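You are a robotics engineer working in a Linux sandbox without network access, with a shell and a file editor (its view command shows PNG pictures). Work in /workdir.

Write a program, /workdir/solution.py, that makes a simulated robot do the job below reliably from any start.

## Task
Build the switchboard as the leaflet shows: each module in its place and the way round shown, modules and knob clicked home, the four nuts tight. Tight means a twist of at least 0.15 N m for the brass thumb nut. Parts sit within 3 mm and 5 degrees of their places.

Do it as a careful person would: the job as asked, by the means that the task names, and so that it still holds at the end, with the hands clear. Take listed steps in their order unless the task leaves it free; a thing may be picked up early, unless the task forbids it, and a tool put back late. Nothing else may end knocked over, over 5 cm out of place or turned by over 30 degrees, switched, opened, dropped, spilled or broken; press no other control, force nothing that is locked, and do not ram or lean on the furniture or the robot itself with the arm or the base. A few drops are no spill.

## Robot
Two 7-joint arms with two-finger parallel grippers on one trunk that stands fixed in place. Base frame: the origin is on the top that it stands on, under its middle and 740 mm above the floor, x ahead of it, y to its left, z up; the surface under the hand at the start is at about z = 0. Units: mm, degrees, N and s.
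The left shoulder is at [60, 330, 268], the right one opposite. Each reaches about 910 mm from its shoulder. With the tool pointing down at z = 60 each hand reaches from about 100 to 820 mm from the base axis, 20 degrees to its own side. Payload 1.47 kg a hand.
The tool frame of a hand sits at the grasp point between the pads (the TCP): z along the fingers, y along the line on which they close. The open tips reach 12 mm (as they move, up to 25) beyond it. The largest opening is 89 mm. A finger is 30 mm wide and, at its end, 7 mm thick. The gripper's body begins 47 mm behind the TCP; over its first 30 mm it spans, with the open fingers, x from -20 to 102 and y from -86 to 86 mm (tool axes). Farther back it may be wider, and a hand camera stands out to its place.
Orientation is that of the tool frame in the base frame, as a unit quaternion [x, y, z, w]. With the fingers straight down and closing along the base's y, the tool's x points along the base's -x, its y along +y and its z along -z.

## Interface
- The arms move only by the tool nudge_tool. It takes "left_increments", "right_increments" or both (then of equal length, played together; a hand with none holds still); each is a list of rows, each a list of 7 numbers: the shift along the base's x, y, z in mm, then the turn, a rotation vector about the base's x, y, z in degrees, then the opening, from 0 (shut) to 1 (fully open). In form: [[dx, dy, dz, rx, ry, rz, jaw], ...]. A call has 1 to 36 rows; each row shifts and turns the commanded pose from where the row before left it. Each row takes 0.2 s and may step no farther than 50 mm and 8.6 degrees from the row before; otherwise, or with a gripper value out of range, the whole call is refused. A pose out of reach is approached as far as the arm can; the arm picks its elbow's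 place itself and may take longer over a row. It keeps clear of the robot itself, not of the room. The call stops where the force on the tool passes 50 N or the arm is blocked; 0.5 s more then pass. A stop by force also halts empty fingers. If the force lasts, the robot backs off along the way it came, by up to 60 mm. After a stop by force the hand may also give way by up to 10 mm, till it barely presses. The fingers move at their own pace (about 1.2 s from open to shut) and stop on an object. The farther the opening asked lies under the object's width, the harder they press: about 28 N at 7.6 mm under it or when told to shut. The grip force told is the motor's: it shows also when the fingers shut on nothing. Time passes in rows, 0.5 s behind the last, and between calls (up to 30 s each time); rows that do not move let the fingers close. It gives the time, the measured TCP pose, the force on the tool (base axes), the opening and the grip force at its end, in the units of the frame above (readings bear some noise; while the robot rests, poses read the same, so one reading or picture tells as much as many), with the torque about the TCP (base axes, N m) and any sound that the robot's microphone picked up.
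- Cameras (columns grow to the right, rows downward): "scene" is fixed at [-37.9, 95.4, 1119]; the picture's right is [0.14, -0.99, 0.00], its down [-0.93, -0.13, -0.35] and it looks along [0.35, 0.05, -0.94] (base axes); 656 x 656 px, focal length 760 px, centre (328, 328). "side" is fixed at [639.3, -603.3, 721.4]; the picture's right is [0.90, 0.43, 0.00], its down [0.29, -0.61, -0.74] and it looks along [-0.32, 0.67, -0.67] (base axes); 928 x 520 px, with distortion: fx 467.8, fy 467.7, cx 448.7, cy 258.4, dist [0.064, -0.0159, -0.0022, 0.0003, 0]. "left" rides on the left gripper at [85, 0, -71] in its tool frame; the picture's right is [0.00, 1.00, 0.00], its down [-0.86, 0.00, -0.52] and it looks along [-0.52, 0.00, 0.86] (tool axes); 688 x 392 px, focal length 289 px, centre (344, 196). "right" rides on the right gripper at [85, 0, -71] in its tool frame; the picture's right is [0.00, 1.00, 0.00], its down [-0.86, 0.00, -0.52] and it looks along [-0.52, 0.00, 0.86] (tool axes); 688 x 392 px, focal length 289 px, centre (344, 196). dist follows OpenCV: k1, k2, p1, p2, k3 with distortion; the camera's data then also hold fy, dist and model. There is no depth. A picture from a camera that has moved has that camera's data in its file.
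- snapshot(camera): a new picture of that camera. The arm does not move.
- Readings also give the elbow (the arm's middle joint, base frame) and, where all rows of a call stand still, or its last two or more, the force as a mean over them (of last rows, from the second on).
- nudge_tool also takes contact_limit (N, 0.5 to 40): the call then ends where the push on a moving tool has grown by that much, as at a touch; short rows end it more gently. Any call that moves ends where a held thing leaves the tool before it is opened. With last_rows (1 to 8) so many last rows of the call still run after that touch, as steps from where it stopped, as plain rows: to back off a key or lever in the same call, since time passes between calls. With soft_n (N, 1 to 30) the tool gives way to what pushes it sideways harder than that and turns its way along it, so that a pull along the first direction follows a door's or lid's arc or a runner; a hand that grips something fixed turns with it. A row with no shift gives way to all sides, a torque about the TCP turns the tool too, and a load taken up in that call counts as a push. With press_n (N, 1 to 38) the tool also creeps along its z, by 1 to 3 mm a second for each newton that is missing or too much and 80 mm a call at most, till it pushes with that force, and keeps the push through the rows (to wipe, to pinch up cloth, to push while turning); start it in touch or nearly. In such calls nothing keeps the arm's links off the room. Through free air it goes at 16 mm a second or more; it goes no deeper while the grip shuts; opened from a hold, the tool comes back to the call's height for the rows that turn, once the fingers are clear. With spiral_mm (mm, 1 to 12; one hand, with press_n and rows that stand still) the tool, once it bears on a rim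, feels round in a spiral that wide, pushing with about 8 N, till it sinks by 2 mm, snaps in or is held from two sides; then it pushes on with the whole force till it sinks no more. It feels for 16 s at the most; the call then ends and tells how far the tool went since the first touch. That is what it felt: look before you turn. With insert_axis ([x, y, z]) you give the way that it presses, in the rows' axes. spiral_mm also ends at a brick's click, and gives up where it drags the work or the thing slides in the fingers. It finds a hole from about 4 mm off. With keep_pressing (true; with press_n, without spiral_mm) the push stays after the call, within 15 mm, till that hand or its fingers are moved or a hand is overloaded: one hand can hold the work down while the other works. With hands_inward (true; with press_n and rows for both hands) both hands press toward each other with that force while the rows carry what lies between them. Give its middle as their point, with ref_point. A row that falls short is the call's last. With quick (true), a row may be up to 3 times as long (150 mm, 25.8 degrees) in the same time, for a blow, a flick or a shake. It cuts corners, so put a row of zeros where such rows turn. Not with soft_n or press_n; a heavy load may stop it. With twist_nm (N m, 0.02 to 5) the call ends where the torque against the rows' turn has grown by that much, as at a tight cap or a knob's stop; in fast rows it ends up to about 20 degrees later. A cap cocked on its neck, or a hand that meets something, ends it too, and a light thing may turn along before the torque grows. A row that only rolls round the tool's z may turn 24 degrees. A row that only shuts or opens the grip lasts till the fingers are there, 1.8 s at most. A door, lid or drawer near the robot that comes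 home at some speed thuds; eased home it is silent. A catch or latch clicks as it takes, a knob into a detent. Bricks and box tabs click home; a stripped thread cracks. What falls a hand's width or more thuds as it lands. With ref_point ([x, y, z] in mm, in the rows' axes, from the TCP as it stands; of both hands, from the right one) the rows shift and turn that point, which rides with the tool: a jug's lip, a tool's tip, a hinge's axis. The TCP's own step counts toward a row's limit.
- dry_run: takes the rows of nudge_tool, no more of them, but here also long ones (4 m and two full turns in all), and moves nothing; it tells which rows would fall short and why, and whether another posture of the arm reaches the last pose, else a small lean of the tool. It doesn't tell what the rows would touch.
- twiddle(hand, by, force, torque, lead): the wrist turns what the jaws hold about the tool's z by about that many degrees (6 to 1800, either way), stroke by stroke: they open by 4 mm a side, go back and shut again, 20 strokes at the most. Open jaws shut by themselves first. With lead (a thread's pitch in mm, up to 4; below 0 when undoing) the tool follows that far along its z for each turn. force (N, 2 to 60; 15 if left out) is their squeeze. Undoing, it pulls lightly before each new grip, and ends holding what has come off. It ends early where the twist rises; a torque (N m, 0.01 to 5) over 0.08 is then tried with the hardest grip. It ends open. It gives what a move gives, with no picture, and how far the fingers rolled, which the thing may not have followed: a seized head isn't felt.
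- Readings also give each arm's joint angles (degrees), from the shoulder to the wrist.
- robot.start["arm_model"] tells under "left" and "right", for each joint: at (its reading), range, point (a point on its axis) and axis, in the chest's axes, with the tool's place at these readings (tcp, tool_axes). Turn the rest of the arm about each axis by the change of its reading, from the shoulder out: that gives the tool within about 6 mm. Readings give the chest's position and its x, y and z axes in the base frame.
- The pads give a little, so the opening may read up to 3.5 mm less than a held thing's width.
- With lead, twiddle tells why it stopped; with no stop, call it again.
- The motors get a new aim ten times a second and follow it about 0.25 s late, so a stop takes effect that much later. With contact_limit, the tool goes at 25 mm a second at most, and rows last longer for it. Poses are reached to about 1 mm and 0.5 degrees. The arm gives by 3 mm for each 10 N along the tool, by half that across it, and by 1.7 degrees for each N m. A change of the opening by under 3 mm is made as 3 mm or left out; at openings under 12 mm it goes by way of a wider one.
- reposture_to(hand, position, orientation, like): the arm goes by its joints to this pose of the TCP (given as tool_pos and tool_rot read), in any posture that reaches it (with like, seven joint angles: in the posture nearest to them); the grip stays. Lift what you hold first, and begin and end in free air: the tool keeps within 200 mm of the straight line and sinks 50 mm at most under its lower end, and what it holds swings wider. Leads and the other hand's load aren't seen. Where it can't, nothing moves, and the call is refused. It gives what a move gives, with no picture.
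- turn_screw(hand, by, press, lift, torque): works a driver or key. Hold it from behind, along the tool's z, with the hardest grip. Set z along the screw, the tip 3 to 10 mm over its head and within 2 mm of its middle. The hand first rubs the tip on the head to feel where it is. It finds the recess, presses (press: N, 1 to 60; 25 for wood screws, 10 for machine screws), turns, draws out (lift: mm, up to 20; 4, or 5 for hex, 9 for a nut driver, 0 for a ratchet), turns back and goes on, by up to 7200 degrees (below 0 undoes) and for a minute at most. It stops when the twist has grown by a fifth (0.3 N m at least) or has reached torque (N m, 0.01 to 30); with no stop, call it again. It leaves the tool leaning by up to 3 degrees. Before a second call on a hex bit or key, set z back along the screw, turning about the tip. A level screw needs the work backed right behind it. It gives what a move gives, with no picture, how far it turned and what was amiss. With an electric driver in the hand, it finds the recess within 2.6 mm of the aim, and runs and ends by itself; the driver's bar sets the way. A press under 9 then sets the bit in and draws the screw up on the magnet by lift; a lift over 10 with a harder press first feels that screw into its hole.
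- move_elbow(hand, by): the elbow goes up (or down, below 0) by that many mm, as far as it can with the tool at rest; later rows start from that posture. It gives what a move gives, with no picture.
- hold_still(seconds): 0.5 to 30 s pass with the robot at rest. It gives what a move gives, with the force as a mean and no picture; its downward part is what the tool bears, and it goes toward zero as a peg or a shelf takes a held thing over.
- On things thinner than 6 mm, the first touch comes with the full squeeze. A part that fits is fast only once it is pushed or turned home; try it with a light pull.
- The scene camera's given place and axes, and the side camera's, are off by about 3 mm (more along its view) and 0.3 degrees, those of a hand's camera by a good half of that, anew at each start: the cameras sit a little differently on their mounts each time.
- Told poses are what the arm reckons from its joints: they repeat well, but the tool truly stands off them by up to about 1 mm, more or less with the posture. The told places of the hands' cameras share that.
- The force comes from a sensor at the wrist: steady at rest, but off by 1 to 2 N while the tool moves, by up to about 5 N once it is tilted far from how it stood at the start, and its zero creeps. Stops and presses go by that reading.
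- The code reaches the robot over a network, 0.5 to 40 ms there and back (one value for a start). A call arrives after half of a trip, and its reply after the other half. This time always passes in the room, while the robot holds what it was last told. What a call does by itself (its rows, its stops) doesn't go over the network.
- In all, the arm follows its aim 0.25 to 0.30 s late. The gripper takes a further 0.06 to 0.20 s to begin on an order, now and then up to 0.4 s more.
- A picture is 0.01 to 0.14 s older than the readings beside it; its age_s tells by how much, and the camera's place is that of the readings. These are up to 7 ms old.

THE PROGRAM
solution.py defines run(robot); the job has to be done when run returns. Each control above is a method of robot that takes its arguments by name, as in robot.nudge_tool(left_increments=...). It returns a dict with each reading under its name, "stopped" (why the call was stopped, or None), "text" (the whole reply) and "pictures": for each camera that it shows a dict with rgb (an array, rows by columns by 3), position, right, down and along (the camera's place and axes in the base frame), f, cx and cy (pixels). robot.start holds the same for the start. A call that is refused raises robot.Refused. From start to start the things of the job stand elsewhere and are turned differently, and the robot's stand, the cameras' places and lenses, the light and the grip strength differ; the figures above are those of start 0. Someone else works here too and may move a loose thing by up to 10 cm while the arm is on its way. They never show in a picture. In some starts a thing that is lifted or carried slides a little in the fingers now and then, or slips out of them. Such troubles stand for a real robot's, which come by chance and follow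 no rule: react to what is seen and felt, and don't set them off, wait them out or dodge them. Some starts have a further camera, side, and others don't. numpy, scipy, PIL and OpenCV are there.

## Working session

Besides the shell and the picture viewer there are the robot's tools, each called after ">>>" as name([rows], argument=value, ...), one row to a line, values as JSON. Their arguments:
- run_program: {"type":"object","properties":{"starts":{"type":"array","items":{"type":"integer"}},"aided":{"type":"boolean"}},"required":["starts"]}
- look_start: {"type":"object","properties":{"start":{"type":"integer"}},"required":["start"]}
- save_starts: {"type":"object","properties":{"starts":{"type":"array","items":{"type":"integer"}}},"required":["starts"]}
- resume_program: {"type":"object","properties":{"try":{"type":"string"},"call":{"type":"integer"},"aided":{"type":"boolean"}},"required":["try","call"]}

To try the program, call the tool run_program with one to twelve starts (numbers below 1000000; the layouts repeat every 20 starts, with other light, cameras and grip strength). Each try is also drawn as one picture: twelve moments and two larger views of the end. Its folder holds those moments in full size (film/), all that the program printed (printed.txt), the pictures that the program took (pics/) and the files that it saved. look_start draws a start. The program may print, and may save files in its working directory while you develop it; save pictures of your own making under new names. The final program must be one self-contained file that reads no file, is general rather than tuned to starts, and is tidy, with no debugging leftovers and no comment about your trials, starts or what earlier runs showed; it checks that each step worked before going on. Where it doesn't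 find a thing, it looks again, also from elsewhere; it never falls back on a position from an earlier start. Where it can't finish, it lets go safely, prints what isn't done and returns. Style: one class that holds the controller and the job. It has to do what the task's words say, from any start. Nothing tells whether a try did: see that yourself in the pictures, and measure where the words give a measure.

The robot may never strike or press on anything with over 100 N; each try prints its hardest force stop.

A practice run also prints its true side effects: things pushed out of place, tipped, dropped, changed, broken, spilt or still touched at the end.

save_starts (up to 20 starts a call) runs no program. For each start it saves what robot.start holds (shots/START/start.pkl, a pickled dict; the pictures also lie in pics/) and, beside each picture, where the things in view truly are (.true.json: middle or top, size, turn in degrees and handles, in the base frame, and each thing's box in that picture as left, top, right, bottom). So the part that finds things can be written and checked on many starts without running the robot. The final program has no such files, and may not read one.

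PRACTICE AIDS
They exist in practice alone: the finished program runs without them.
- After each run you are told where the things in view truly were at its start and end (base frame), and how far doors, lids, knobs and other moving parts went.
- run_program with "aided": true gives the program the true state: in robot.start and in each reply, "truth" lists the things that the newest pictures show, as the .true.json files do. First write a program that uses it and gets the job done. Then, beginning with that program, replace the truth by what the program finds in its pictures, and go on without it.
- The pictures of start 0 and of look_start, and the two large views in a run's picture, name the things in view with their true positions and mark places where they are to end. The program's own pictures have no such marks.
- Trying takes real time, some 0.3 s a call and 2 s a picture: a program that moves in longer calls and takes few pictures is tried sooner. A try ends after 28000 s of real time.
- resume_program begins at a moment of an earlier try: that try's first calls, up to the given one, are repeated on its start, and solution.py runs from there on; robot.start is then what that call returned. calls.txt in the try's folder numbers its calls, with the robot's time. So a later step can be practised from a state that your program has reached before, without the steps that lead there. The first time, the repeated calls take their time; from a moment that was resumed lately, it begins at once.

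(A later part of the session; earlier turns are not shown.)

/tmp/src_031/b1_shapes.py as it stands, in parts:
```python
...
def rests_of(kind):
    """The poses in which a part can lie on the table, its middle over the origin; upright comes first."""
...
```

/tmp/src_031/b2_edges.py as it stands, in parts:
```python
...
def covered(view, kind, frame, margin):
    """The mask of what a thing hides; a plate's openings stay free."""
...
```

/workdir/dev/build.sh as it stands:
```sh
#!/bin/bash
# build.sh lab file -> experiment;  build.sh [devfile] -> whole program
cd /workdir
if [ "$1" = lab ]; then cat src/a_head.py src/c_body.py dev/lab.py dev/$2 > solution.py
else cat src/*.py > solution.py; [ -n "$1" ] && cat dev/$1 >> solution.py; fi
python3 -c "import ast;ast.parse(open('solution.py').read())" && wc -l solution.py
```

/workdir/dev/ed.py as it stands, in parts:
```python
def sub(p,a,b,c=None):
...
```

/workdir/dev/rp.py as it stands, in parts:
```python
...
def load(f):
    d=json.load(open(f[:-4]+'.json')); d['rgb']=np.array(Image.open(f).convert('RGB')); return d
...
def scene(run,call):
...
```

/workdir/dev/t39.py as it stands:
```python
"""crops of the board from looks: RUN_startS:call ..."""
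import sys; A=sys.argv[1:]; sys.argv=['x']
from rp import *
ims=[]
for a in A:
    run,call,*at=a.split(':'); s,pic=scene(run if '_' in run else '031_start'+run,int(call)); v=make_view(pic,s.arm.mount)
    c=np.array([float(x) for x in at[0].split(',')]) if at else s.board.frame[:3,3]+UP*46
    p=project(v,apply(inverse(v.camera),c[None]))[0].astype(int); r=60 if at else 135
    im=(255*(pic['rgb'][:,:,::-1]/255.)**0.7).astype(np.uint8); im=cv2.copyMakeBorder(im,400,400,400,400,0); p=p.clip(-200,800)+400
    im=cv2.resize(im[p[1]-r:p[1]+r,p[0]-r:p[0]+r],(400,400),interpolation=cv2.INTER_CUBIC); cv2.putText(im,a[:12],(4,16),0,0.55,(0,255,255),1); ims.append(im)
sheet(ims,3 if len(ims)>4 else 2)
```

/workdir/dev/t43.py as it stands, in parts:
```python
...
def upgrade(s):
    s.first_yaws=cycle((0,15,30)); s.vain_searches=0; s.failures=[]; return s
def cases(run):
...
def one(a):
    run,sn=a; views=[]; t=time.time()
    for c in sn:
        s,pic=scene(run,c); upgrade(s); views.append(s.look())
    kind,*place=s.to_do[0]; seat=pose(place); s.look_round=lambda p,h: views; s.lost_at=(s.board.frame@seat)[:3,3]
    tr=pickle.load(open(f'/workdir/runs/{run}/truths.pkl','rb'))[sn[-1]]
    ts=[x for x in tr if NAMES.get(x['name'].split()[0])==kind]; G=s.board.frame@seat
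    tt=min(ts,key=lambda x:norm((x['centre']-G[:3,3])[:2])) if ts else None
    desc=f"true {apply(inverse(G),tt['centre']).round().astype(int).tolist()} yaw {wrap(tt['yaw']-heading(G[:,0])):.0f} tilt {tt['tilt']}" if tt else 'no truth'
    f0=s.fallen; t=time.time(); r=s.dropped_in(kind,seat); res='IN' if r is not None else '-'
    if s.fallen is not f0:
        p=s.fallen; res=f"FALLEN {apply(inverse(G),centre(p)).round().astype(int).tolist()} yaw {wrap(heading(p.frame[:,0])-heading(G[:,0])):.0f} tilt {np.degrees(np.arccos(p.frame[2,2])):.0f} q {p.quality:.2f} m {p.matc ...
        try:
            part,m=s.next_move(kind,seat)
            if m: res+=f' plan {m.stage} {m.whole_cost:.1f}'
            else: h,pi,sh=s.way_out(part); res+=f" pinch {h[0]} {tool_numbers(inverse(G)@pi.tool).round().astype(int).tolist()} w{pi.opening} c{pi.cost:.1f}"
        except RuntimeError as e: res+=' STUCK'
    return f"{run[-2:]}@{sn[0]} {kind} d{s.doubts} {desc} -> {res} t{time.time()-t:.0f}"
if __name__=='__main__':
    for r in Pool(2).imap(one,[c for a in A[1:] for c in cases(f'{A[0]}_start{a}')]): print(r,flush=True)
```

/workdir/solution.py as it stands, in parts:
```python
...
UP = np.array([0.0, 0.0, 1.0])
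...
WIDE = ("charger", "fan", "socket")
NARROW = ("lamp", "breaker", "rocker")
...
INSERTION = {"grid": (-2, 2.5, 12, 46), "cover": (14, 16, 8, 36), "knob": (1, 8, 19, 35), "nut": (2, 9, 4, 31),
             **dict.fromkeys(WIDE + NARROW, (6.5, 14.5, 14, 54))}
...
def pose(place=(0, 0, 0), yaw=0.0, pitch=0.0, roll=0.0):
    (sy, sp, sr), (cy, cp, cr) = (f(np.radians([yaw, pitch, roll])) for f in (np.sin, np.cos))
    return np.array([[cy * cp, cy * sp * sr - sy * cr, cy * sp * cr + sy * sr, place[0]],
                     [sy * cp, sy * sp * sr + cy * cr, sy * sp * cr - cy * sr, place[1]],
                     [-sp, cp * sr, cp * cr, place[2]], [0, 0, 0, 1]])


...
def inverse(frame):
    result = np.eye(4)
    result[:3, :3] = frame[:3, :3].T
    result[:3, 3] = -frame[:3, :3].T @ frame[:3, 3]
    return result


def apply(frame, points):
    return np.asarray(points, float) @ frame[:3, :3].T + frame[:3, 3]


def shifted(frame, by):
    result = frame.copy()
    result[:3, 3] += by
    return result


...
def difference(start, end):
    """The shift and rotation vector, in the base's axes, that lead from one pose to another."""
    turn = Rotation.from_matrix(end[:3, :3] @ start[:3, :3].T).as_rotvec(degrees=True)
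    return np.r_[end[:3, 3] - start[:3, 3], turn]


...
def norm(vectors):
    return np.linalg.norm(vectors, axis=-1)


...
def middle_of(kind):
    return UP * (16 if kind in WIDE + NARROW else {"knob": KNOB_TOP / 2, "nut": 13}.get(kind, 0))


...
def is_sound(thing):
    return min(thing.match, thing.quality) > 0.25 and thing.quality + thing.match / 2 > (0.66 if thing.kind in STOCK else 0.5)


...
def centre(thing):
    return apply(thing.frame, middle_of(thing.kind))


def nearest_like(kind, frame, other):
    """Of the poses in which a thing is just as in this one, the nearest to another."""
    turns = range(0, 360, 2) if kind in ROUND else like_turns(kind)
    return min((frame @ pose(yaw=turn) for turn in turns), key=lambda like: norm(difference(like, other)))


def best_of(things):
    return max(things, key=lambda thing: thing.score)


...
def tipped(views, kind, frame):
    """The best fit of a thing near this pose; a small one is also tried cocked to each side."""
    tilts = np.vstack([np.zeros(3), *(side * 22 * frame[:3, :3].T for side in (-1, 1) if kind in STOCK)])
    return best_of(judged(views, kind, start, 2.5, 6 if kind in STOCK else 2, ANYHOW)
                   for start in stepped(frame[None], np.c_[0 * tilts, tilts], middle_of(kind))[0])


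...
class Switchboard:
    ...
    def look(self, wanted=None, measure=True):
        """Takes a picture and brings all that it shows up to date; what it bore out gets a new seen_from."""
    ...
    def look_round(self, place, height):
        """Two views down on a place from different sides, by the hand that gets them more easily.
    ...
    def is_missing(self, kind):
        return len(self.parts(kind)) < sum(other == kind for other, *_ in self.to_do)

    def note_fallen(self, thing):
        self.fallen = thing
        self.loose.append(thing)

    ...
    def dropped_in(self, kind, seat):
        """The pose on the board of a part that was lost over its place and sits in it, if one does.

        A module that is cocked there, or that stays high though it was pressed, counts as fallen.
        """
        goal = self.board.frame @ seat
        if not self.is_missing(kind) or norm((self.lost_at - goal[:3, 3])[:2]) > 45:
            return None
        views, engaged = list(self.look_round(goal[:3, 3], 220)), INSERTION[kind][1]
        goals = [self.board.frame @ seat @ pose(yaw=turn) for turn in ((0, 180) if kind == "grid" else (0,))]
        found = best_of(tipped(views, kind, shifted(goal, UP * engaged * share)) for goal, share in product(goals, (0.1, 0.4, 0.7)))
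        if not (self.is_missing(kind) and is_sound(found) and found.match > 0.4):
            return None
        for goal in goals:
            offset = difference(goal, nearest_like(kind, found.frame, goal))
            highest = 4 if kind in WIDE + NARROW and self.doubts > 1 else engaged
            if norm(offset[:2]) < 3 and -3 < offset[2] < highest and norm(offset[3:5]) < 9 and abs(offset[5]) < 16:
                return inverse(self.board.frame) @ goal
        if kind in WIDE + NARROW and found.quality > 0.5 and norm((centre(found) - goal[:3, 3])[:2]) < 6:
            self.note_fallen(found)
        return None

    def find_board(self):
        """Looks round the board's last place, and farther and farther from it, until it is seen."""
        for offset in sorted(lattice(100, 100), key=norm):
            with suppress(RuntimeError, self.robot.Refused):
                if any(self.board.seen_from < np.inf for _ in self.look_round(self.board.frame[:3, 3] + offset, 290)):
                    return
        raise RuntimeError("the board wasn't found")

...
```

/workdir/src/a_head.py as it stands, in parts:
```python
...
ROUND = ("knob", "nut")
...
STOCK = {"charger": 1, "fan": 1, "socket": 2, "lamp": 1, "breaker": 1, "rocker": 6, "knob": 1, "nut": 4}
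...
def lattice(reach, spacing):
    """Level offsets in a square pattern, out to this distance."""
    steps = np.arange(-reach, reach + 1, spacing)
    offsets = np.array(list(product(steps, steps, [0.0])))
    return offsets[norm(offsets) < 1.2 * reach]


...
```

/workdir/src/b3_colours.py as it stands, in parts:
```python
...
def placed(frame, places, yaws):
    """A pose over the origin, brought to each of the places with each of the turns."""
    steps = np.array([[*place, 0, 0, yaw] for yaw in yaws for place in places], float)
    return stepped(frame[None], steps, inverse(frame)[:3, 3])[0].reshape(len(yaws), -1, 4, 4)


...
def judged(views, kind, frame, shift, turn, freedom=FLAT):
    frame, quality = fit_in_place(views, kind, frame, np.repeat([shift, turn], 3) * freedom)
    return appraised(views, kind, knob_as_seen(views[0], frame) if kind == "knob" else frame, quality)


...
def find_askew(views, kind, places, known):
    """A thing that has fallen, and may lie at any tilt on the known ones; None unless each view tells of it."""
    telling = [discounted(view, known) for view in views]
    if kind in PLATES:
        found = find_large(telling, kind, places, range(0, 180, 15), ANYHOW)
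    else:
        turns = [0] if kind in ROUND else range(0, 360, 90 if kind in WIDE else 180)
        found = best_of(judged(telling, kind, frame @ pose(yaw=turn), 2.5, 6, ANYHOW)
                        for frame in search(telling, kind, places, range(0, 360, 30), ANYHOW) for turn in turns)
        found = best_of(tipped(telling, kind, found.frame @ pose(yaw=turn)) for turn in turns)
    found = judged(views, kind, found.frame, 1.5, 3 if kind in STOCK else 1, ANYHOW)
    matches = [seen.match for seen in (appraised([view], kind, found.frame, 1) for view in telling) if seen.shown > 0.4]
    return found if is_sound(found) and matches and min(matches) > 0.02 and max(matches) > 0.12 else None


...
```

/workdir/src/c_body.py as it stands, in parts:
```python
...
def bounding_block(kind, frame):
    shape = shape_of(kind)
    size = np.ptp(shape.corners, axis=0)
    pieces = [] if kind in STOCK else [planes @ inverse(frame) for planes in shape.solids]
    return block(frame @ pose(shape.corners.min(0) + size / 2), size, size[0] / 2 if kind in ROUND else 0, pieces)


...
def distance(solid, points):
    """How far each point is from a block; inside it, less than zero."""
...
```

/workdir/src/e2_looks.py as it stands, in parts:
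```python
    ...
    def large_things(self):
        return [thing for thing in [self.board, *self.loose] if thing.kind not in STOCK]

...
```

```bash
cd /workdir/dev; python - <<'EOF'
from ed import *
sub('e2_looks',"        views, engaged = list(self.look_round(goal[:3, 3], 220)), INSERTION[kind][1]","    def find_board(self):",'''        self.board.seen_from = np.inf
        views, engaged = list(self.look_round(goal[:3, 3], 220)), INSERTION[kind][1]
        goals = [self.board.frame @ seat @ pose(yaw=turn) for turn in ((0, 180) if kind == "grid" else (0,))]
        found = best_of(tipped(views, kind, shifted(goal, UP * engaged * share)) for goal, share in product(goals, (0.1, 0.4, 0.7)))
        if not (self.is_missing(kind) and is_sound(found) and found.match > 0.4):
            return None
        *aside, raised = centre(found) - apply(goals[0], middle_of(kind))
        highest = 4 if kind in WIDE + NARROW and self.doubts > 1 else engaged
        for goal in goals:
            turn = difference(goal, nearest_like(kind, found.frame, goal))[3:]
            if norm(aside) < 3 and -3 < raised < highest and norm(turn[:2]) < 9 and abs(turn[2]) < 16:
                return inverse(self.board.frame) @ goal
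        if kind in WIDE + NARROW and found.quality > 0.5 and norm(aside) < 6 and raised > 4:
            self.note_fallen(found)
        return None

''')
EOF
cat ed.py; ./build.sh; sed -n '/def dropped_in/,/def find_board/p' ../solution.py | tail -8
python - <<'EOF'
import re
s=open('t43.py').read()
s=s.replace("s,pic=scene(run,c); upgrade(s); views.append(s.look())","s,pic=scene(run,c); upgrade(s)\n        if views: s.board=b\n        else: s.board.seen_from=np.inf\n        views.append(s.look()); b=s.board")
s=s.replace("    f0=s.fallen;","    goal=G; fd=best_of(tipped(views, kind, shifted(goal, UP * INSERTION[kind][1] * share)) for share in (0.1, 0.4, 0.7)); desc+=f' [q {fd.quality:.2f} m {fd.match:.2f} {apply(inverse(G),centre(fd)).round().astype(int).tolist()} tilt {np.degrees(np.arccos(fd.frame[2,2])):.0f}]'\n    f0=s.fallen;")
s=s.replace("cases(f'{A[0]}_start{a}')]","cases(f'{A[0]}_start{a}')[:9]]")
open('t43.py','w').write(s)
EOF
OMP_NUM_THREADS=1 timeout 570 python t43.py 031 41 44 45 48 58 2>&1 | cut -c1-190
```

```text
def sub(p,a,b,c=None):
    p='/workdir/src/'+p+'.py' if '/' not in p else p
    s=open(p).read()
    if c is None:
        assert s.count(a)==1,(p,a,s.count(a)); s=s.replace(a,b)
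    else:
        i=s.index(a); j=s.index(b,i) if b else len(s); s=s[:i]+c+s[j:]
    open(p,'w').write(s)
1953 solution.py
            turn = difference(goal, nearest_like(kind, found.frame, goal))[3:]
            if norm(aside) < 3 and -3 < raised < highest and norm(turn[:2]) < 9 and abs(turn[2]) < 16:
                return inverse(self.board.frame) @ goal
        if kind in WIDE + NARROW and found.quality > 0.5 and norm(aside) < 6 and raised > 4:
            self.note_fallen(found)
        return None

    def find_board(self):
41@366 rocker d0 true [-1, 1, 26] yaw 0 tilt 25 [q 0.57 m 0.70 [-1, 2, 27] tilt 25] -> FALLEN [-1, 2, 27] yaw -0 tilt 25 q 0.57 m 0.70 pinch r [-1, 2, 60, -89, 0, 0] w32 c0.7 t2
41@399 rocker d0 true [-2, 2, 26] yaw 0 tilt 25 [q 0.54 m 0.69 [-1, 2, 27] tilt 25] -> FALLEN [-1, 2, 27] yaw 0 tilt 25 q 0.54 m 0.69 pinch r [-1, 2, 60, -87, 0, 0] w32 c0.9 t2
41@767 rocker d0 true [24, -13, 44] yaw 13 tilt 0 [q 0.29 m 0.28 [3, -1, 25] tilt 16] -> - t1
44@220 socket d0 true [-1, -3, 29] yaw 84 tilt 78 [q 0.24 m 0.48 [2, -2, 29] tilt 25] -> - t1
44@236 socket d0 true [-1, 2, 29] yaw 84 tilt 78 [q 0.28 m 0.49 [0, 4, 18] tilt 7] -> - t1
44@516 rocker d0 true [1, 3, 26] yaw -1 tilt 26 [q 0.46 m 0.93 [1, 2, 24] tilt 25] -> - t1
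44@571 rocker d0 true [-1, -1, 26] yaw 1 tilt 25 [q 0.41 m 0.83 [0, 2, 27] tilt 24] -> - t1
44@586 rocker d0 true [-1, -1, 26] yaw 1 tilt 25 [q 0.44 m 0.79 [2, -1, 25] tilt 23] -> - t1
44@632 rocker d0 true [-1, -1, 26] yaw 1 tilt 25 [q 0.38 m 0.84 [0, 1, 27] tilt 25] -> - t1
45@155 fan d0 true [2, 1, 36] yaw 5 tilt 19 [q 0.32 m 0.89 [2, 1, 27] tilt 18] -> - t1
45@167 fan d0 true [3, 1, 35] yaw 4 tilt 12 [q 0.49 m 0.83 [0, 2, 21] tilt 14] -> - t1
45@730 knob d0 true [32, -42, 3] yaw -180 tilt 90 [q 0.06 m -0.12 [4, -2, 12] tilt 19] -> - t1
48@203 socket d0 true [2, -1, 24] yaw 0 tilt 26 [q 0.64 m 0.88 [0, 1, 27] tilt 26] -> FALLEN [0, 1, 27] yaw -1 tilt 26 q 0.64 m 0.88 plan put 3.2 t1
48@271 socket d1 true [1, 1, 24] yaw 0 tilt 25 [q 0.57 m 0.89 [0, 2, 26] tilt 27] -> FALLEN [0, 2, 26] yaw -0 tilt 27 q 0.57 m 0.89 plan put 4.3 t1
48@339 socket d2 true [1, 1, 24] yaw 0 tilt 25 [q 0.72 m 0.84 [0, 3, 26] tilt 24] -> FALLEN [0, 3, 26] yaw -0 tilt 24 q 0.72 m 0.84 plan put 3.2 t1
48@712 rocker d0 true [-2, 25, 34] yaw -23 tilt 0 [q 0.24 m 0.45 [-3, 0, 29] tilt 15] -> - t1
48@804 rocker d1 true [1, 0, 16] yaw 0 tilt 0 [q 0.54 m 0.82 [-1, 1, 18] tilt 7] -> IN t1
48@835 rocker d1 true [2, -1, 18] yaw 0 tilt 2 [q 0.41 m 0.77 [-1, 0, 21] tilt 8] -> IN t1
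48@858 rocker d2 true [3, 2, 18] yaw 0 tilt 2 [q 0.40 m 0.84 [0, 2, 19] tilt 2] -> IN t1
48@925 knob d0 true [17, -35, 3] yaw -175 tilt 90 [q 0.03 m -0.14 [-2, -3, 10] tilt 26] -> - t1
58@113 charger d0 true [0, -2, 25] yaw -1 tilt 18 [q 0.74 m 0.93 [0, -2, 26] tilt 17] -> FALLEN [0, -2, 26] yaw 0 tilt 17 q 0.74 m 0.93 plan put 3.2 t1
58@200 charger d1 true [0, -2, 25] yaw 0 tilt 16 [q 0.68 m 0.93 [0, -2, 26] tilt 15] -> FALLEN [0, -2, 26] yaw 0 tilt 15 q 0.68 m 0.93 plan put 3.2 t1
58@290 charger d2 true [-1, -3, 25] yaw 0 tilt 15 [q 0.72 m 0.94 [0, -2, 26] tilt 15] -> FALLEN [0, -2, 26] yaw -0 tilt 15 q 0.72 m 0.94 plan put 3.2 t1
58@322 charger d2 true [0, -2, 25] yaw -1 tilt 17 [q 0.60 m 0.93 [1, -2, 26] tilt 18] -> FALLEN [1, -2, 26] yaw 0 tilt 18 q 0.60 m 0.93 plan put 3.9 t2
58@421 fan d0 true [4, 18, 37] yaw 178 tilt 0 [q 0.31 m 0.49 [1, 2, 29] tilt 21] -> - t1
58@648 rocker d0 true [-5, -5, 35] yaw -1 tilt 45 [q 0.34 m 0.49 [-2, 0, 21] tilt 20] -> - t1
```

```bash
cd /workdir/dev; grep -n "INSERTION" -A4 ../src/a_head.py | head -12; python - <<'EOF'
from ed import *
sub('e2_looks',"for goal, share in product(goals, (0.1, 0.4, 0.7)))","for goal, share in product(goals, (0.1, 0.4, 0.7, 1)))")
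sub('e2_looks',"found.quality > 0.5 and norm(aside) < 6","found.quality + found.match / 2 > 0.78 and norm(aside) < 6")
sub('./t43.py',"for share in (0.1, 0.4, 0.7))","for share in (0.1, 0.4, 0.7,1))")
EOF
./build.sh; OMP_NUM_THREADS=1 timeout 570 python t43.py 031 44 45 46 42 51 2>&1 | cut -c1-190
```

```text
48:INSERTION = {"grid": (-2, 2.5, 12, 46), "cover": (14, 16, 8, 36), "knob": (1, 8, 19, 35), "nut": (2, 9, 4, 31),
49-             **dict.fromkeys(WIDE + NARROW, (6.5, 14.5, 14, 54))}
50-STOCK = {"charger": 1, "fan": 1, "socket": 2, "lamp": 1, "breaker": 1, "rocker": 6, "knob": 1, "nut": 4}
51-
52-# How each material differs from the green mat around it, as the mean and the spread of three
1953 solution.py
44@220 socket d0 true [-1, -3, 29] yaw 84 tilt 78 [q 0.24 m 0.48 [2, -2, 29] tilt 25] -> - t1
44@236 socket d0 true [-1, 2, 29] yaw 84 tilt 78 [q 0.28 m 0.49 [0, 4, 18] tilt 7] -> - t1
44@516 rocker d0 true [1, 3, 26] yaw -1 tilt 26 [q 0.49 m 0.94 [0, 1, 26] tilt 25] -> FALLEN [0, 1, 26] yaw 0 tilt 25 q 0.49 m 0.94 pinch r [1, -11, 60, 97, 0, 0] w34 c1.5 t4
44@571 rocker d0 true [-1, -1, 26] yaw 1 tilt 25 [q 0.41 m 0.83 [0, 2, 27] tilt 24] -> FALLEN [0, 2, 27] yaw 1 tilt 24 q 0.41 m 0.83 pinch r [1, 2, 60, 83, 0, 0] w35 c1.6 t2
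44@586 rocker d0 true [-1, -1, 26] yaw 1 tilt 25 [q 0.44 m 0.79 [2, -1, 25] tilt 23] -> FALLEN [2, -1, 25] yaw 0 tilt 23 q 0.44 m 0.79 pinch r [1, -13, 58, 83, 0, 0] w34 c1.5 t3
44@632 rocker d0 true [-1, -1, 26] yaw 1 tilt 25 [q 0.38 m 0.84 [0, 1, 27] tilt 25] -> FALLEN [0, 1, 27] yaw 1 tilt 25 q 0.38 m 0.84 pinch r [0, 1, 60, 96, 0, 0] w33 c1.0 t3
45@155 fan d0 true [2, 1, 36] yaw 5 tilt 19 [q 0.45 m 0.86 [3, -1, 33] tilt 18] -> FALLEN [3, -1, 33] yaw 6 tilt 18 q 0.45 m 0.86 plan fit 1.4 t1
45@167 fan d0 true [3, 1, 35] yaw 4 tilt 12 [q 0.69 m 0.93 [4, 0, 31] tilt 12] -> FALLEN [4, 0, 31] yaw 4 tilt 12 q 0.69 m 0.93 plan fit 1.1 t2
45@730 knob d0 true [32, -42, 3] yaw -180 tilt 90 [q 0.06 m -0.12 [4, -2, 12] tilt 19] -> - t1
46@149 fan d0 true [3, -1, 29] yaw 0 tilt 27 [q 0.59 m 0.95 [1, -2, 27] tilt 28] -> FALLEN [1, -2, 27] yaw -0 tilt 28 q 0.59 m 0.95 plan put 2.8 t1
46@160 fan d0 true [0, 2, 28] yaw 0 tilt 25 [q 0.58 m 0.95 [-1, 1, 26] tilt 24] -> FALLEN [-1, 1, 26] yaw 0 tilt 24 q 0.58 m 0.95 plan put 2.8 t1
46@468 rocker d0 true [-20, -2, 16] yaw 0 tilt 0 [q 0.37 m 0.20 [2, -1, 29] tilt 23] -> - t2
46@626 rocker d0 true [-8, 1, 34] yaw -1 tilt 0 [q 0.38 m 0.58 [-3, 1, 33] tilt 19] -> - t1
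46@730 knob d0 true [-31, -38, -2] yaw -133 tilt 180 [q 0.03 m -0.11 [-1, 3, 10] tilt 154] -> - t1
42@166 socket d0 true [-5, 1, 33] yaw 15 tilt 88 [q 0.24 m 0.38 [0, 1, 24] tilt 19] -> - t2
42@200 socket d0 true [-2, 2, 32] yaw 14 tilt 85 [q 0.25 m 0.42 [1, 3, 28] tilt 18] -> - t1
51@153 socket d0 true [5, 1, 29] yaw 82 tilt 77 [q 0.26 m 0.47 [-2, 2, 27] tilt 22] -> - t1
51@373 rocker d0 true [19, 8, 44] yaw 2 tilt 0 [q 0.34 m 0.16 [3, 1, 29] tilt 15] -> - t1
51@631 rocker d0 true [26, 1, 29] yaw 14 tilt 83 [q 0.28 m 0.19 [-1, 0, 32] tilt 9] -> - t1
51@710 knob d0 true [-17, 61, -43] yaw -167 tilt 87 [q 0.09 m -0.14 [-3, 4, 11] tilt 2] -> - t1
```

```bash
cd /workdir/dev; cat > t44.py <<'EOF'
"""replay find_askew at each inspect: RUN S..."""
from t43 import *
import t43; A=t43.A
def cases(run):
    L=open(f'/workdir/runs/{run}/log.txt').read().split('\n'); tr=pickle.load(open(f'/workdir/runs/{run}/truths.pkl','rb')); out=[]
    for i,l in enumerate(L):
        if l.startswith('  inspect'):
            sn=[]; w=l.split()
            for m in L[i+1:]:
                if m.startswith(('STEP','  inspect','  move','  FALLEN')): break
                if m.endswith(' snapshot'): sn.append(int(m.split()[0][1:]))
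            if len(sn)>=2 and all(c in tr for c in sn): out.append((run,w[1],[float(x) for x in w[2:5]],sn))
    return out
def one(a):
    run,kind,place,sn=a; place=np.array(place); t=time.time(); res=''
    tr=pickle.load(open(f'/workdir/runs/{run}/truths.pkl','rb'))
    for pair,reach in ((sn[:2],150),(sn[2:4],20)):
        if len(pair)<2: break
        views=[]
        for c in pair:
            s,pic=scene(run,c); upgrade(s); views.append(s.look())
        if not s.is_missing(kind): res+=' plain'; break
        for view, thing in product(views, s.loose):
            if thing.kind in STOCK: view.open[covered(view, thing.kind, thing.frame, 1)] = 0
        places = place * (1, 1, 0) + lattice(reach, 10 if kind in STOCK else 20)
        for thing in s.large_things():
            beneath = distance(bounding_block(thing.kind, thing.frame), places + UP * 17) < 0
            places[beneath, 2] = 50 if thing is s.board else 19
        p=find_askew(views,kind,places,s.large_things())
        if not p: res+=' NONE'; break
        ts=[x for x in tr[pair[-1]] if NAMES.get(x['name'].split()[0])==kind]; tt=min(ts,key=lambda x:norm(x['centre']-centre(p))) if ts else None
        res+=f" | err {(centre(p)-tt['centre']).round().astype(int).tolist()} tilt {np.degrees(np.arccos(p.frame[2,2])):.0f}/{tt['tilt']} z {tt['centre'][2]} q {p.quality:.2f} m {p.match:.2f}" if tt else ' | no truth'
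        place=centre(p)
    return f"{run[-2:]}@{sn[0]} {kind} {res} t{time.time()-t:.0f}"
if __name__=='__main__':
    for r in Pool(2).imap(one,[c for a in A[1:] for c in cases(f'{A[0]}_start{a}')]): print(r,flush=True)
EOF
OMP_NUM_THREADS=1 timeout 570 python t44.py 031 41 42 43 44 45 46 48 49 51 52 56 58 2>&1 | cut -c1-190
```

```text
41@225 socket  | err [0, 0, 3] tilt 2/0 z 60.0 q 0.68 m 0.64 | err [0, 0, 3] tilt 1/0 z 60.0 q 0.83 m 0.62 t19
41@371 rocker  | err [0, -1, 1] tilt 24/25 z 54.0 q 0.62 m 0.71 | err [0, -1, 1] tilt 25/25 z 54.0 q 0.53 m 0.69 t13
41@404 rocker  | err [0, -1, 0] tilt 24/25 z 54.0 q 0.64 m 0.73 | err [0, -1, 1] tilt 24/25 z 54.0 q 0.56 m 0.66 t12
41@466 rocker  | err [2, 2, 13] tilt 26/25 z 54.0 q 0.47 m 0.67 t7
41@470 rocker  NONE t6
41@474 rocker  | err [0, -1, 1] tilt 24/25 z 54.0 q 0.67 m 0.67 | err [0, -1, 1] tilt 25/25 z 54.0 q 0.60 m 0.65 t12
41@772 rocker  | err [0, 0, 2] tilt 1/0 z 72.0 q 0.49 m 0.53 t5
41@776 rocker  | err [0, 0, 1] tilt 1/0 z 72.0 q 0.68 m 0.67 | err [1, -1, 2] tilt 0/0 z 72.0 q 0.54 m 0.76 t9
41@785 rocker  | err [1, -1, 1] tilt 1/0 z 72.0 q 0.74 m 0.66 | err [1, -1, 2] tilt 0/0 z 72.0 q 0.53 m 0.67 t10
41@794 rocker  NONE t4
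41@798 rocker  NONE t5
41@802 rocker  NONE t5
41@806 rocker  NONE t8
42@171 socket  NONE t8
42@175 socket  NONE t7
42@179 socket  | err [2, 0, -1] tilt 89/88 z 61.0 q 0.57 m 0.89 | err [2, -2, 1] tilt 88/88 z 61.0 q 0.56 m 0.94 t14
42@205 socket  NONE t6
42@209 socket  | err [5, 0, 10] tilt 70/85 z 60.0 q 0.52 m 0.86 | err [1, -2, 1] tilt 85/85 z 60.0 q 0.70 m 0.88 t14
42@508 rocker  | err [0, -1, 1] tilt 25/27 z 55.0 q 0.53 m 0.83 | err [0, -1, 0] tilt 27/27 z 55.0 q 0.63 m 0.82 t9
42@596 rocker  NONE t10
42@600 rocker  NONE t6
42@604 rocker  | err [95, -68, 30] tilt 99/0 z 44.0 q 0.43 m 0.84 t4
42@608 rocker  NONE t8
42@612 rocker  NONE t5
42@616 rocker  NONE t6
42@620 rocker  NONE t7
44@177 socket  | err [1, 1, 0] tilt 79/79 z 57.0 q 0.55 m 0.92 | err [-3, 1, 6] tilt 72/79 z 57.0 q 0.35 m 0.82 t15
44@224 socket  | err [-3, 1, -1] tilt 77/78 z 57.0 q 0.51 m 0.91 | err [3, -1, -1] tilt 79/78 z 57.0 q 0.36 m 0.85 t17
44@241 socket  | err [2, 0, 1] tilt 78/78 z 57.0 q 0.58 m 0.95 | err [2, 1, -1] tilt 78/78 z 57.0 q 0.50 m 0.94 t26
44@575 rocker  | err [2, 1, -1] tilt 20/25 z 54.0 q 0.42 m 0.76 | err [1, 2, 2] tilt 23/25 z 54.0 q 0.40 m 0.83 t18
44@590 rocker  | err [-1, 1, 7] tilt 5/25 z 54.0 q 0.40 m 0.79 | err [2, 2, 5] tilt 25/25 z 54.0 q 0.41 m 0.79 t13
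44@636 rocker  | err [0, 1, 4] tilt 4/25 z 54.0 q 0.37 m 0.81 | err [3, 0, 7] tilt 7/25 z 54.0 q 0.31 m 0.73 t16
44@644 rocker  | err [-2, -3, 17] tilt 9/25 z 54.0 q 0.45 m 0.72 | err [3, 1, 6] tilt 27/25 z 54.0 q 0.32 m 0.82 t17
44@652 rocker  | err [-1, 4, 3] tilt 6/25 z 54.0 q 0.41 m 0.78 | err [2, 2, 6] tilt 3/25 z 54.0 q 0.33 m 0.69 t23
44@660 rocker  NONE t9
44@664 rocker  NONE t9
45@172 fan  | err [-1, -1, -4] tilt 12/12 z 63.0 q 0.70 m 0.93 | err [-1, -1, -4] tilt 12/12 z 63.0 q 0.76 m 0.92 t18
45@386 rocker  | err [-2, 0, 2] tilt 81/83 z 57.0 q 0.63 m 0.86 NONE t10
45@735 knob  | err [1, -2, 1] tilt 75/90 z 59.0 q 0.26 m 0.93 t3
45@739 knob  | err [-5, 0, 0] tilt 49/90 z 59.0 q 0.36 m 0.77 | err [-2, 0, 1] tilt 96/90 z 59.0 q 0.49 m 0.90 t5
45@748 knob  | err [0, -5, 10] tilt 87/90 z 59.0 q 0.36 m 0.91 NONE t4
45@757 knob  NONE t3
45@761 knob  NONE t2
45@765 knob  NONE t3
45@769 knob  NONE t4
46@164 fan  | err [-1, 0, -3] tilt 24/25 z 56.0 q 0.70 m 0.95 | err [-1, 0, -2] tilt 24/25 z 56.0 q 0.61 m 0.95 t15
46@473 rocker  | err [0, 1, -2] tilt 75/74 z 60.0 q 0.63 m 0.92 | err [-1, 1, 2] tilt 74/74 z 60.0 q 0.61 m 0.90 t14
46@630 rocker  | err [0, 1, 0] tilt 5/0 z 62.0 q 0.54 m 0.64 | err [-1, 1, 2] tilt 4/0 z 62.0 q 0.54 m 0.69 t12
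46@735 knob  NONE t4
46@739 knob  | err [0, 3, 0] tilt 177/180 z 54.0 q 0.58 m 0.89 | err [0, 1, 0] tilt 177/180 z 54.0 q 0.55 m 0.89 t5
48@586 rocker  | err [-1, 1, 1] tilt 2/0 z 62.0 q 0.57 m 0.76 | err [0, 1, 1] tilt 1/0 z 62.0 q 0.59 m 0.70 t13
48@716 rocker  | err [-3, 2, 1] tilt 7/0 z 62.0 q 0.54 m 0.89 | err [-2, 2, 0] tilt 1/0 z 62.0 q 0.59 m 0.91 t12
48@808 rocker  | err [0, 0, 1] tilt 4/0 z 44.0 q 0.54 m 0.60 | err [0, 2, 2] tilt 6/0 z 44.0 q 0.58 m 0.64 t9
48@893 knob  | err [-2, 0, -3] tilt 10/87 z 59.0 q 0.36 m 0.94 | err [-3, 1, -1] tilt 32/87 z 59.0 q 0.35 m 0.91 t6
48@930 knob  | err [0, -1, -4] tilt 51/90 z 59.0 q 0.41 m 0.92 | err [-1, 0, 1] tilt 25/90 z 59.0 q 0.42 m 0.93 t6
48@955 knob  | err [-1, 2, -1] tilt 31/125 z 14.0 q 0.45 m 0.90 | err [0, 3, -1] tilt 19/125 z 14.0 q 0.29 m 0.91 t7
48@963 knob  NONE t3
48@967 knob  | err [-1, -2, 6] tilt 43/125 z 14.0 q 0.31 m 0.86 | err [-1, 1, 1] tilt 56/125 z 14.0 q 0.44 m 0.91 t8
49@173 socket  | err [0, -3, -3] tilt 179/180 z 60.0 q 0.55 m 0.83 | err [1, -4, -2] tilt 178/180 z 60.0 q 0.49 m 0.82 t16
49@340 rocker  | err [-1, -2, -3] tilt 83/83 z 57.0 q 0.50 m 0.82 | err [0, -2, -4] tilt 84/83 z 57.0 q 0.46 m 0.86 t8
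49@544 rocker  | err [1, -1, 1] tilt 83/83 z 57.0 q 0.67 m 0.87 | err [-1, -1, -2] tilt 71/83 z 57.0 q 0.37 m 0.83 t11
49@688 knob  | err [4, -4, 3] tilt 27/87 z 59.0 q 0.29 m 0.89 | err [5, -2, 1] tilt 13/87 z 59.0 q 0.28 m 0.86 t4
49@697 knob  | err [4, -4, -4] tilt 6/87 z 59.0 q 0.35 m 0.93 | err [2, -3, 3] tilt 25/87 z 59.0 q 0.30 m 0.89 t4
51@158 socket  | err [1, -1, 0] tilt 77/77 z 57.0 q 0.64 m 0.93 | err [1, -2, 0] tilt 77/77 z 57.0 q 0.62 m 0.95 t14
51@378 rocker  | err [1, -2, 2] tilt 15/0 z 72.0 q 0.54 m 0.67 | err [1, 0, 0] tilt 0/0 z 72.0 q 0.65 m 0.61 t7
51@636 rocker  | err [1, -3, 7] tilt 24/83 z 57.0 q 0.37 m 0.63 | err [0, 0, -1] tilt 84/83 z 57.0 q 0.60 m 0.76 t11
51@715 knob  NONE t4
51@719 knob  | err [4, 2, -3] tilt 40/87 z 13.0 q 0.39 m 0.82 NONE t9
51@733 knob  | err [4, -1, -1] tilt 32/87 z 13.0 q 0.35 m 0.85 | err [3, 1, -3] tilt 33/87 z 13.0 q 0.34 m 0.79 t9
52@165 fan  | err [1, 1, -4] tilt 21/25 z 56.0 q 0.65 m 0.91 | err [0, 1, -5] tilt 24/25 z 56.0 q 0.59 m 0.92 t14
52@437 rocker  | err [2, 0, -1] tilt 24/26 z 54.0 q 0.61 m 0.93 | err [1, -1, 0] tilt 25/26 z 54.0 q 0.52 m 0.90 t10
52@526 rocker  | err [1, 0, -1] tilt 24/25 z 54.0 q 0.63 m 0.90 | err [1, -1, -1] tilt 25/25 z 54.0 q 0.56 m 0.85 t13
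52@598 rocker  | err [1, 0, -1] tilt 21/22 z 59.0 q 0.64 m 0.87 | err [1, 0, -1] tilt 22/22 z 59.0 q 0.62 m 0.83 t12
52@795 rocker  | err [1, 1, 0] tilt 0/0 z 62.0 q 0.66 m 0.82 | err [1, 0, -1] tilt 0/0 z 62.0 q 0.57 m 0.85 t16
52@893 knob  | err [1, 0, -2] tilt 35/87 z 59.0 q 0.41 m 0.92 | err [1, 0, -1] tilt 38/87 z 59.0 q 0.36 m 0.90 t4
52@967 cover  | err [1, 0, -3] tilt 5/5 z 17.0 q 0.89 m 0.95 | err [0, 1, -3] tilt 5/5 z 17.0 q 0.95 m 0.96 t17
56@166 fan  | err [2, -1, -2] tilt 0/0 z 65.0 q 0.56 m 0.54 | err [0, 1, -3] tilt 0/0 z 65.0 q 0.61 m 0.74 t14
58@294 charger  | err [0, -1, 1] tilt 15/15 z 53.0 q 0.74 m 0.94 | err [14, -8, 5] tilt 14/15 z 53.0 q 0.33 m 0.89 t13
58@425 fan  | err [1, 0, -2] tilt 7/0 z 65.0 q 0.59 m 0.62 | err [0, 3, -6] tilt 9/0 z 65.0 q 0.41 m 0.66 t14
58@500 socket  | err [2, 0, 1] tilt 20/21 z 63.0 q 0.72 m 0.94 | err [1, 0, 2] tilt 21/23 z 65.0 q 0.47 m 0.76 t15
58@653 rocker  NONE t6
58@657 rocker  | err [1, 0, -1] tilt 46/45 z 63.0 q 0.62 m 0.90 NONE t10
58@666 rocker  NONE t6
58@670 rocker  | err [-45, 63, -5] tilt 76/45 z 63.0 q 0.32 m 0.79 t6
58@674 rocker  NONE t9
58@678 rocker  NONE t6
58@682 rocker  NONE t5
```

```bash
cd /workdir/dev; grep -n "FLAT\|ANYHOW\|KNOB_TOP\|NUT_TOP" ../src/a_head.py ../src/b1_shapes.py ../src/b2_edges.py | head; grep -n "def rests_of" -A22 ../src/*.py | cut -d- -f3- ; grep -n "def fit_in_place" -A16 ../src/b2_edges.py; OMP_NUM_THREADS=1 python t39.py 49:688 49:690 48:893 48:895 52:893 52:895 45:735 51:733 51:735
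```

```text
../src/a_head.py:27:FLAT, ANYHOW = np.array([1, 1, 0, 0, 0, 1]), np.ones(6)
../src/a_head.py:30:BODY_HEIGHT, CAP_TOP, KNOB_TOP, NUT_TOP = 18.0, 28.0, 16.0, 22.0
../src/b1_shapes.py:124:        return joined(prism(disc(26), 0, 14.2, "black"), prism(disc(26), 14.2, KNOB_TOP, "black", disc(22.5)))
../src/b1_shapes.py:126:        head = marked(prism(disc(22), 10.5, NUT_TOP, "brass"), [disc(4.9)], NUT_TOP, "black")
../src/b1_shapes.py:158:    return UP * (16 if kind in WIDE + NARROW else {"knob": KNOB_TOP / 2, "nut": 13}.get(kind, 0))
../src/b1_shapes.py:142:def rests_of(kind):
    """The poses in which a part can lie on the table, its middle over the origin; upright comes first."""
    if kind not in STOCK:
        return [pose()]
    points = shape_of(kind).corners
    middle, planes, rests = middle_of(kind), ConvexHull(points).equations, []
    downs = [-UP, (-1, 0, 0), UP] + {"knob": [], "nut": [(-1, 0, -0.5)]}.get(kind, [(1, 0, 0), (0, 1, 0), (0, -1, 0)])
    for down in downs:
        plane = planes[np.argmax((planes[:, :3] @ down) / -(planes[:, :3] @ middle + planes[:, 3]))]
        rest = pose()
        rest[:3, :3] = Rotation.align_vectors([-UP], [plane[:3]])[0].as_matrix()
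        rests.append(shifted(rest, [*-apply(rest, middle)[:2], -plane[3]]))
    return rests


def middle_of(kind):
    return UP * (16 if kind in WIDE + NARROW else {"knob": KNOB_TOP / 2, "nut": 13}.get(kind, 0))


def like_turns(kind):
    """The turns about its own z that leave a thing as it was."""
    return range(0, 360, 30) if kind in ROUND else (0, 180) if kind in (0, "cover", "charger", "fan", "lamp") else (0,)
127:def fit_in_place(views, kind, frame, spread):
128-    """A thing's pose after shifts and turns of about these spreads; those without a spread are left out."""
129-    def shoved(values):
130-        return stepped(frame[None], (values @ np.eye(6)[spread > 0])[None], middle_of(kind))[0, 0]
131-
132-    values, quality = align(views, shape_of(kind), lambda view, v: inverse(view.camera) @ shoved(v), spread[spread > 0])
133-    return shoved(values), quality
134-
135-
136-def fit_in_hand(view, shape, tool, grip, slack):
137-    """A held thing's pose in the tool frame; slack is how far it can slide across and along the fingers, and swing."""
138-    def slipped(values):
139-        return pose(UP * 18) @ small_move(values) @ shifted(grip, UP * -18)
140-
141-    values, quality = align([view], shape, lambda view, v: inverse(view.camera) @ tool @ slipped(v),
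142-                            (slack[0], 0.8, slack[1], 0.6, slack[2], 0.6))
143-    return slipped(values), quality
```

View /workdir/pics/a.png

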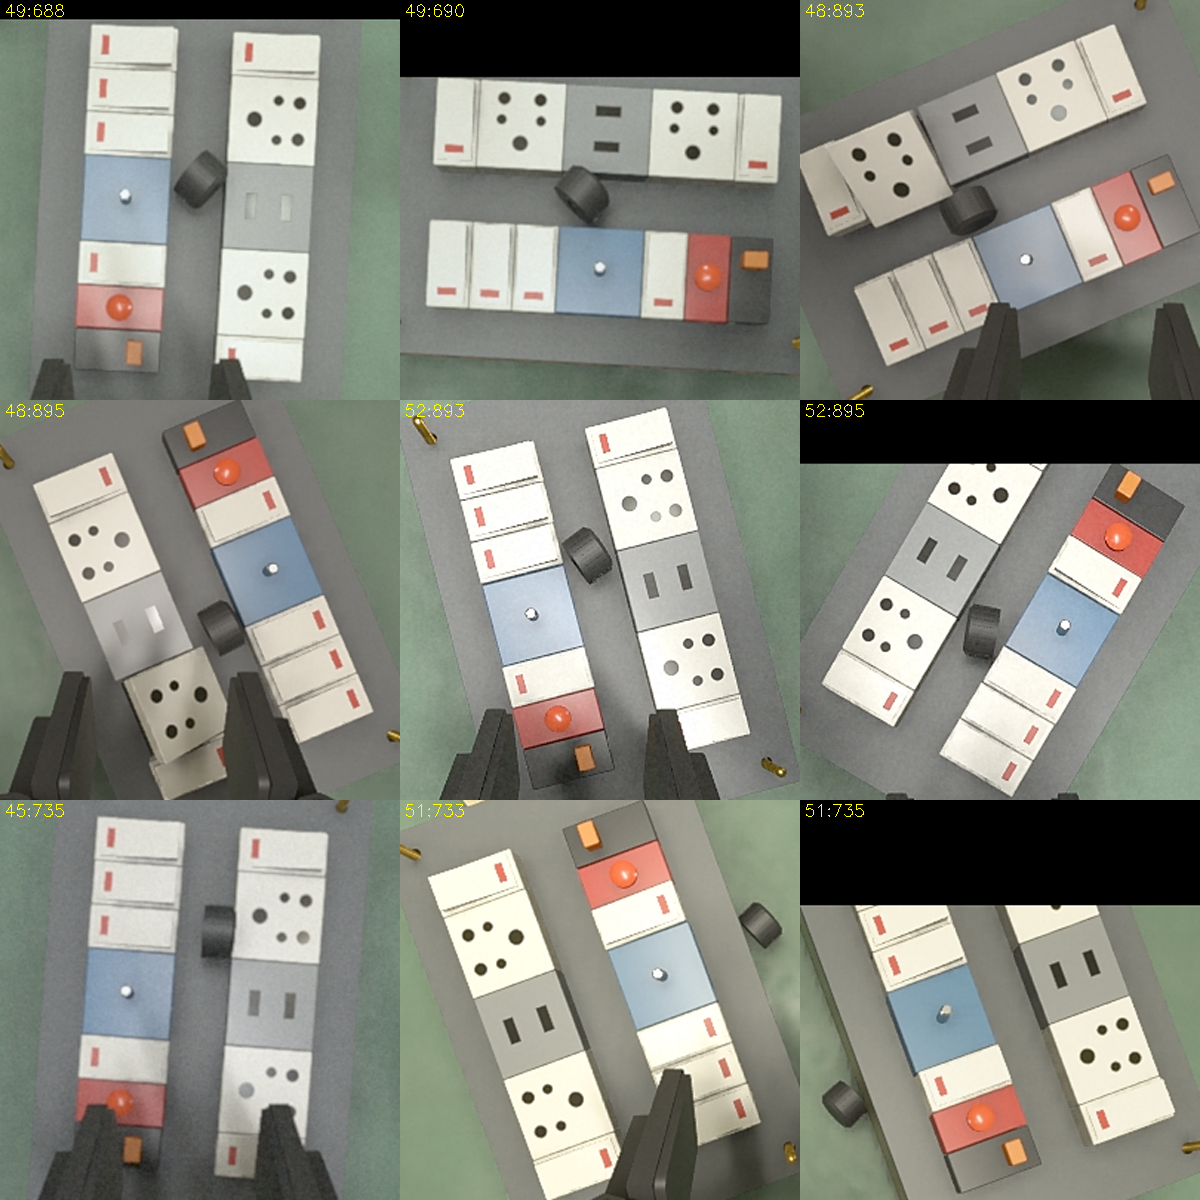

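```bash
cd /workdir/dev; cp ../src/b3_colours.py /tmp/b3_before.py; python - <<'EOF'
from ed import *
sub('b3_colours',"""        turns = [0] if kind in ROUND else range(0, 360, 90 if kind in WIDE else 180)
        found = best_of(judged(telling, kind, frame @ pose(yaw=turn), 2.5, 6, ANYHOW)
                        for frame in search(telling, kind, places, range(0, 360, 30), ANYHOW) for turn in turns)
        found = best_of(tipped(telling, kind, found.frame @ pose(yaw=turn)) for turn in turns)
""","""        turns = [0] if kind in ROUND else range(0, 360, 90 if kind in WIDE else 180)
        found = best_of(judged(telling, kind, frame @ pose(yaw=turn), 2.5, 6, ANYHOW)
                        for frame in search(telling, kind, places, range(0, 360, 30), ANYHOW) for turn in turns)
        if kind in ROUND:
            starts = [start for rest in rests_of(kind) for start in placed(shifted(rest, UP * -apply(rest, middle_of(kind))[2]), [centre(found)], range(0, 360, 30))[:, 0]]
            found = best_of(judged(views, kind, start, 2.5, 8, ANYHOW) for start in starts)
        found = best_of(tipped(telling, kind, found.frame @ pose(yaw=turn)) for turn in turns)
""")
sub('./t44.py',"cases(f'{A[0]}_start{a}')]","cases(f'{A[0]}_start{a}') if c[1]==os.environ.get('KIND',c[1])]")
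EOF
./build.sh; KIND=knob OMP_NUM_THREADS=1 timeout 570 python t44.py 031 45 46 48 49 51 52 2>&1 | cut -c1-190
```

```text
1956 solution.py
45@735 knob  | err [-2, -1, 1] tilt 97/90 z 59.0 q 0.57 m 0.95 t5
45@739 knob  | err [-3, -1, 0] tilt 89/90 z 59.0 q 0.61 m 0.91 | err [-3, 0, 0] tilt 94/90 z 59.0 q 0.46 m 0.88 t7
45@748 knob  | err [0, -1, 1] tilt 90/90 z 59.0 q 0.48 m 0.93 | err [-2, -1, 1] tilt 96/90 z 59.0 q 0.51 m 0.91 t7
45@757 knob  NONE t4
45@761 knob  NONE t3
45@765 knob  NONE t3
45@769 knob  | err [-12, 146, 7] tilt 86/90 z 59.0 q 0.50 m 0.84 t3
46@735 knob  NONE t4
46@739 knob  | err [-1, 3, -1] tilt 174/180 z 54.0 q 0.60 m 0.90 | err [0, 1, 0] tilt 175/180 z 54.0 q 0.60 m 0.89 t8
48@893 knob  | err [-3, 0, -2] tilt 60/87 z 59.0 q 0.35 m 0.95 | err [0, 2, 2] tilt 86/87 z 59.0 q 0.50 m 0.93 t6
48@930 knob  | err [0, 1, 2] tilt 91/90 z 59.0 q 0.58 m 0.93 | err [0, 1, 1] tilt 90/90 z 59.0 q 0.59 m 0.93 t6
48@955 knob  | err [-1, 3, -3] tilt 34/125 z 14.0 q 0.38 m 0.90 | err [-1, 2, 0] tilt 80/125 z 14.0 q 0.36 m 0.93 t12
48@963 knob  | err [78, -47, 47] tilt 111/125 z 14.0 q 0.31 m 0.74 t4
48@967 knob  | err [-1, -2, 5] tilt 44/125 z 14.0 q 0.31 m 0.88 | err [-1, 1, 1] tilt 57/125 z 14.0 q 0.44 m 0.91 t8
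49@688 knob  | err [2, -4, -1] tilt 34/87 z 59.0 q 0.31 m 0.89 | err [1, -2, -4] tilt 87/87 z 59.0 q 0.39 m 0.91 t7
49@697 knob  | err [4, -4, -4] tilt 6/87 z 59.0 q 0.36 m 0.93 | err [1, -1, 1] tilt 86/87 z 59.0 q 0.55 m 0.93 t9
51@715 knob  NONE t4
51@719 knob  | err [2, 0, 0] tilt 96/87 z 13.0 q 0.59 m 0.90 | err [1, 0, 0] tilt 87/87 z 13.0 q 0.59 m 0.87 t9
51@733 knob  | err [2, 0, 1] tilt 96/87 z 13.0 q 0.57 m 0.89 | err [1, 0, 1] tilt 86/87 z 13.0 q 0.55 m 0.88 t9
52@893 knob  | err [1, -1, -2] tilt 88/87 z 59.0 q 0.61 m 0.96 | err [1, 0, -2] tilt 87/87 z 59.0 q 0.59 m 0.93 t6
```

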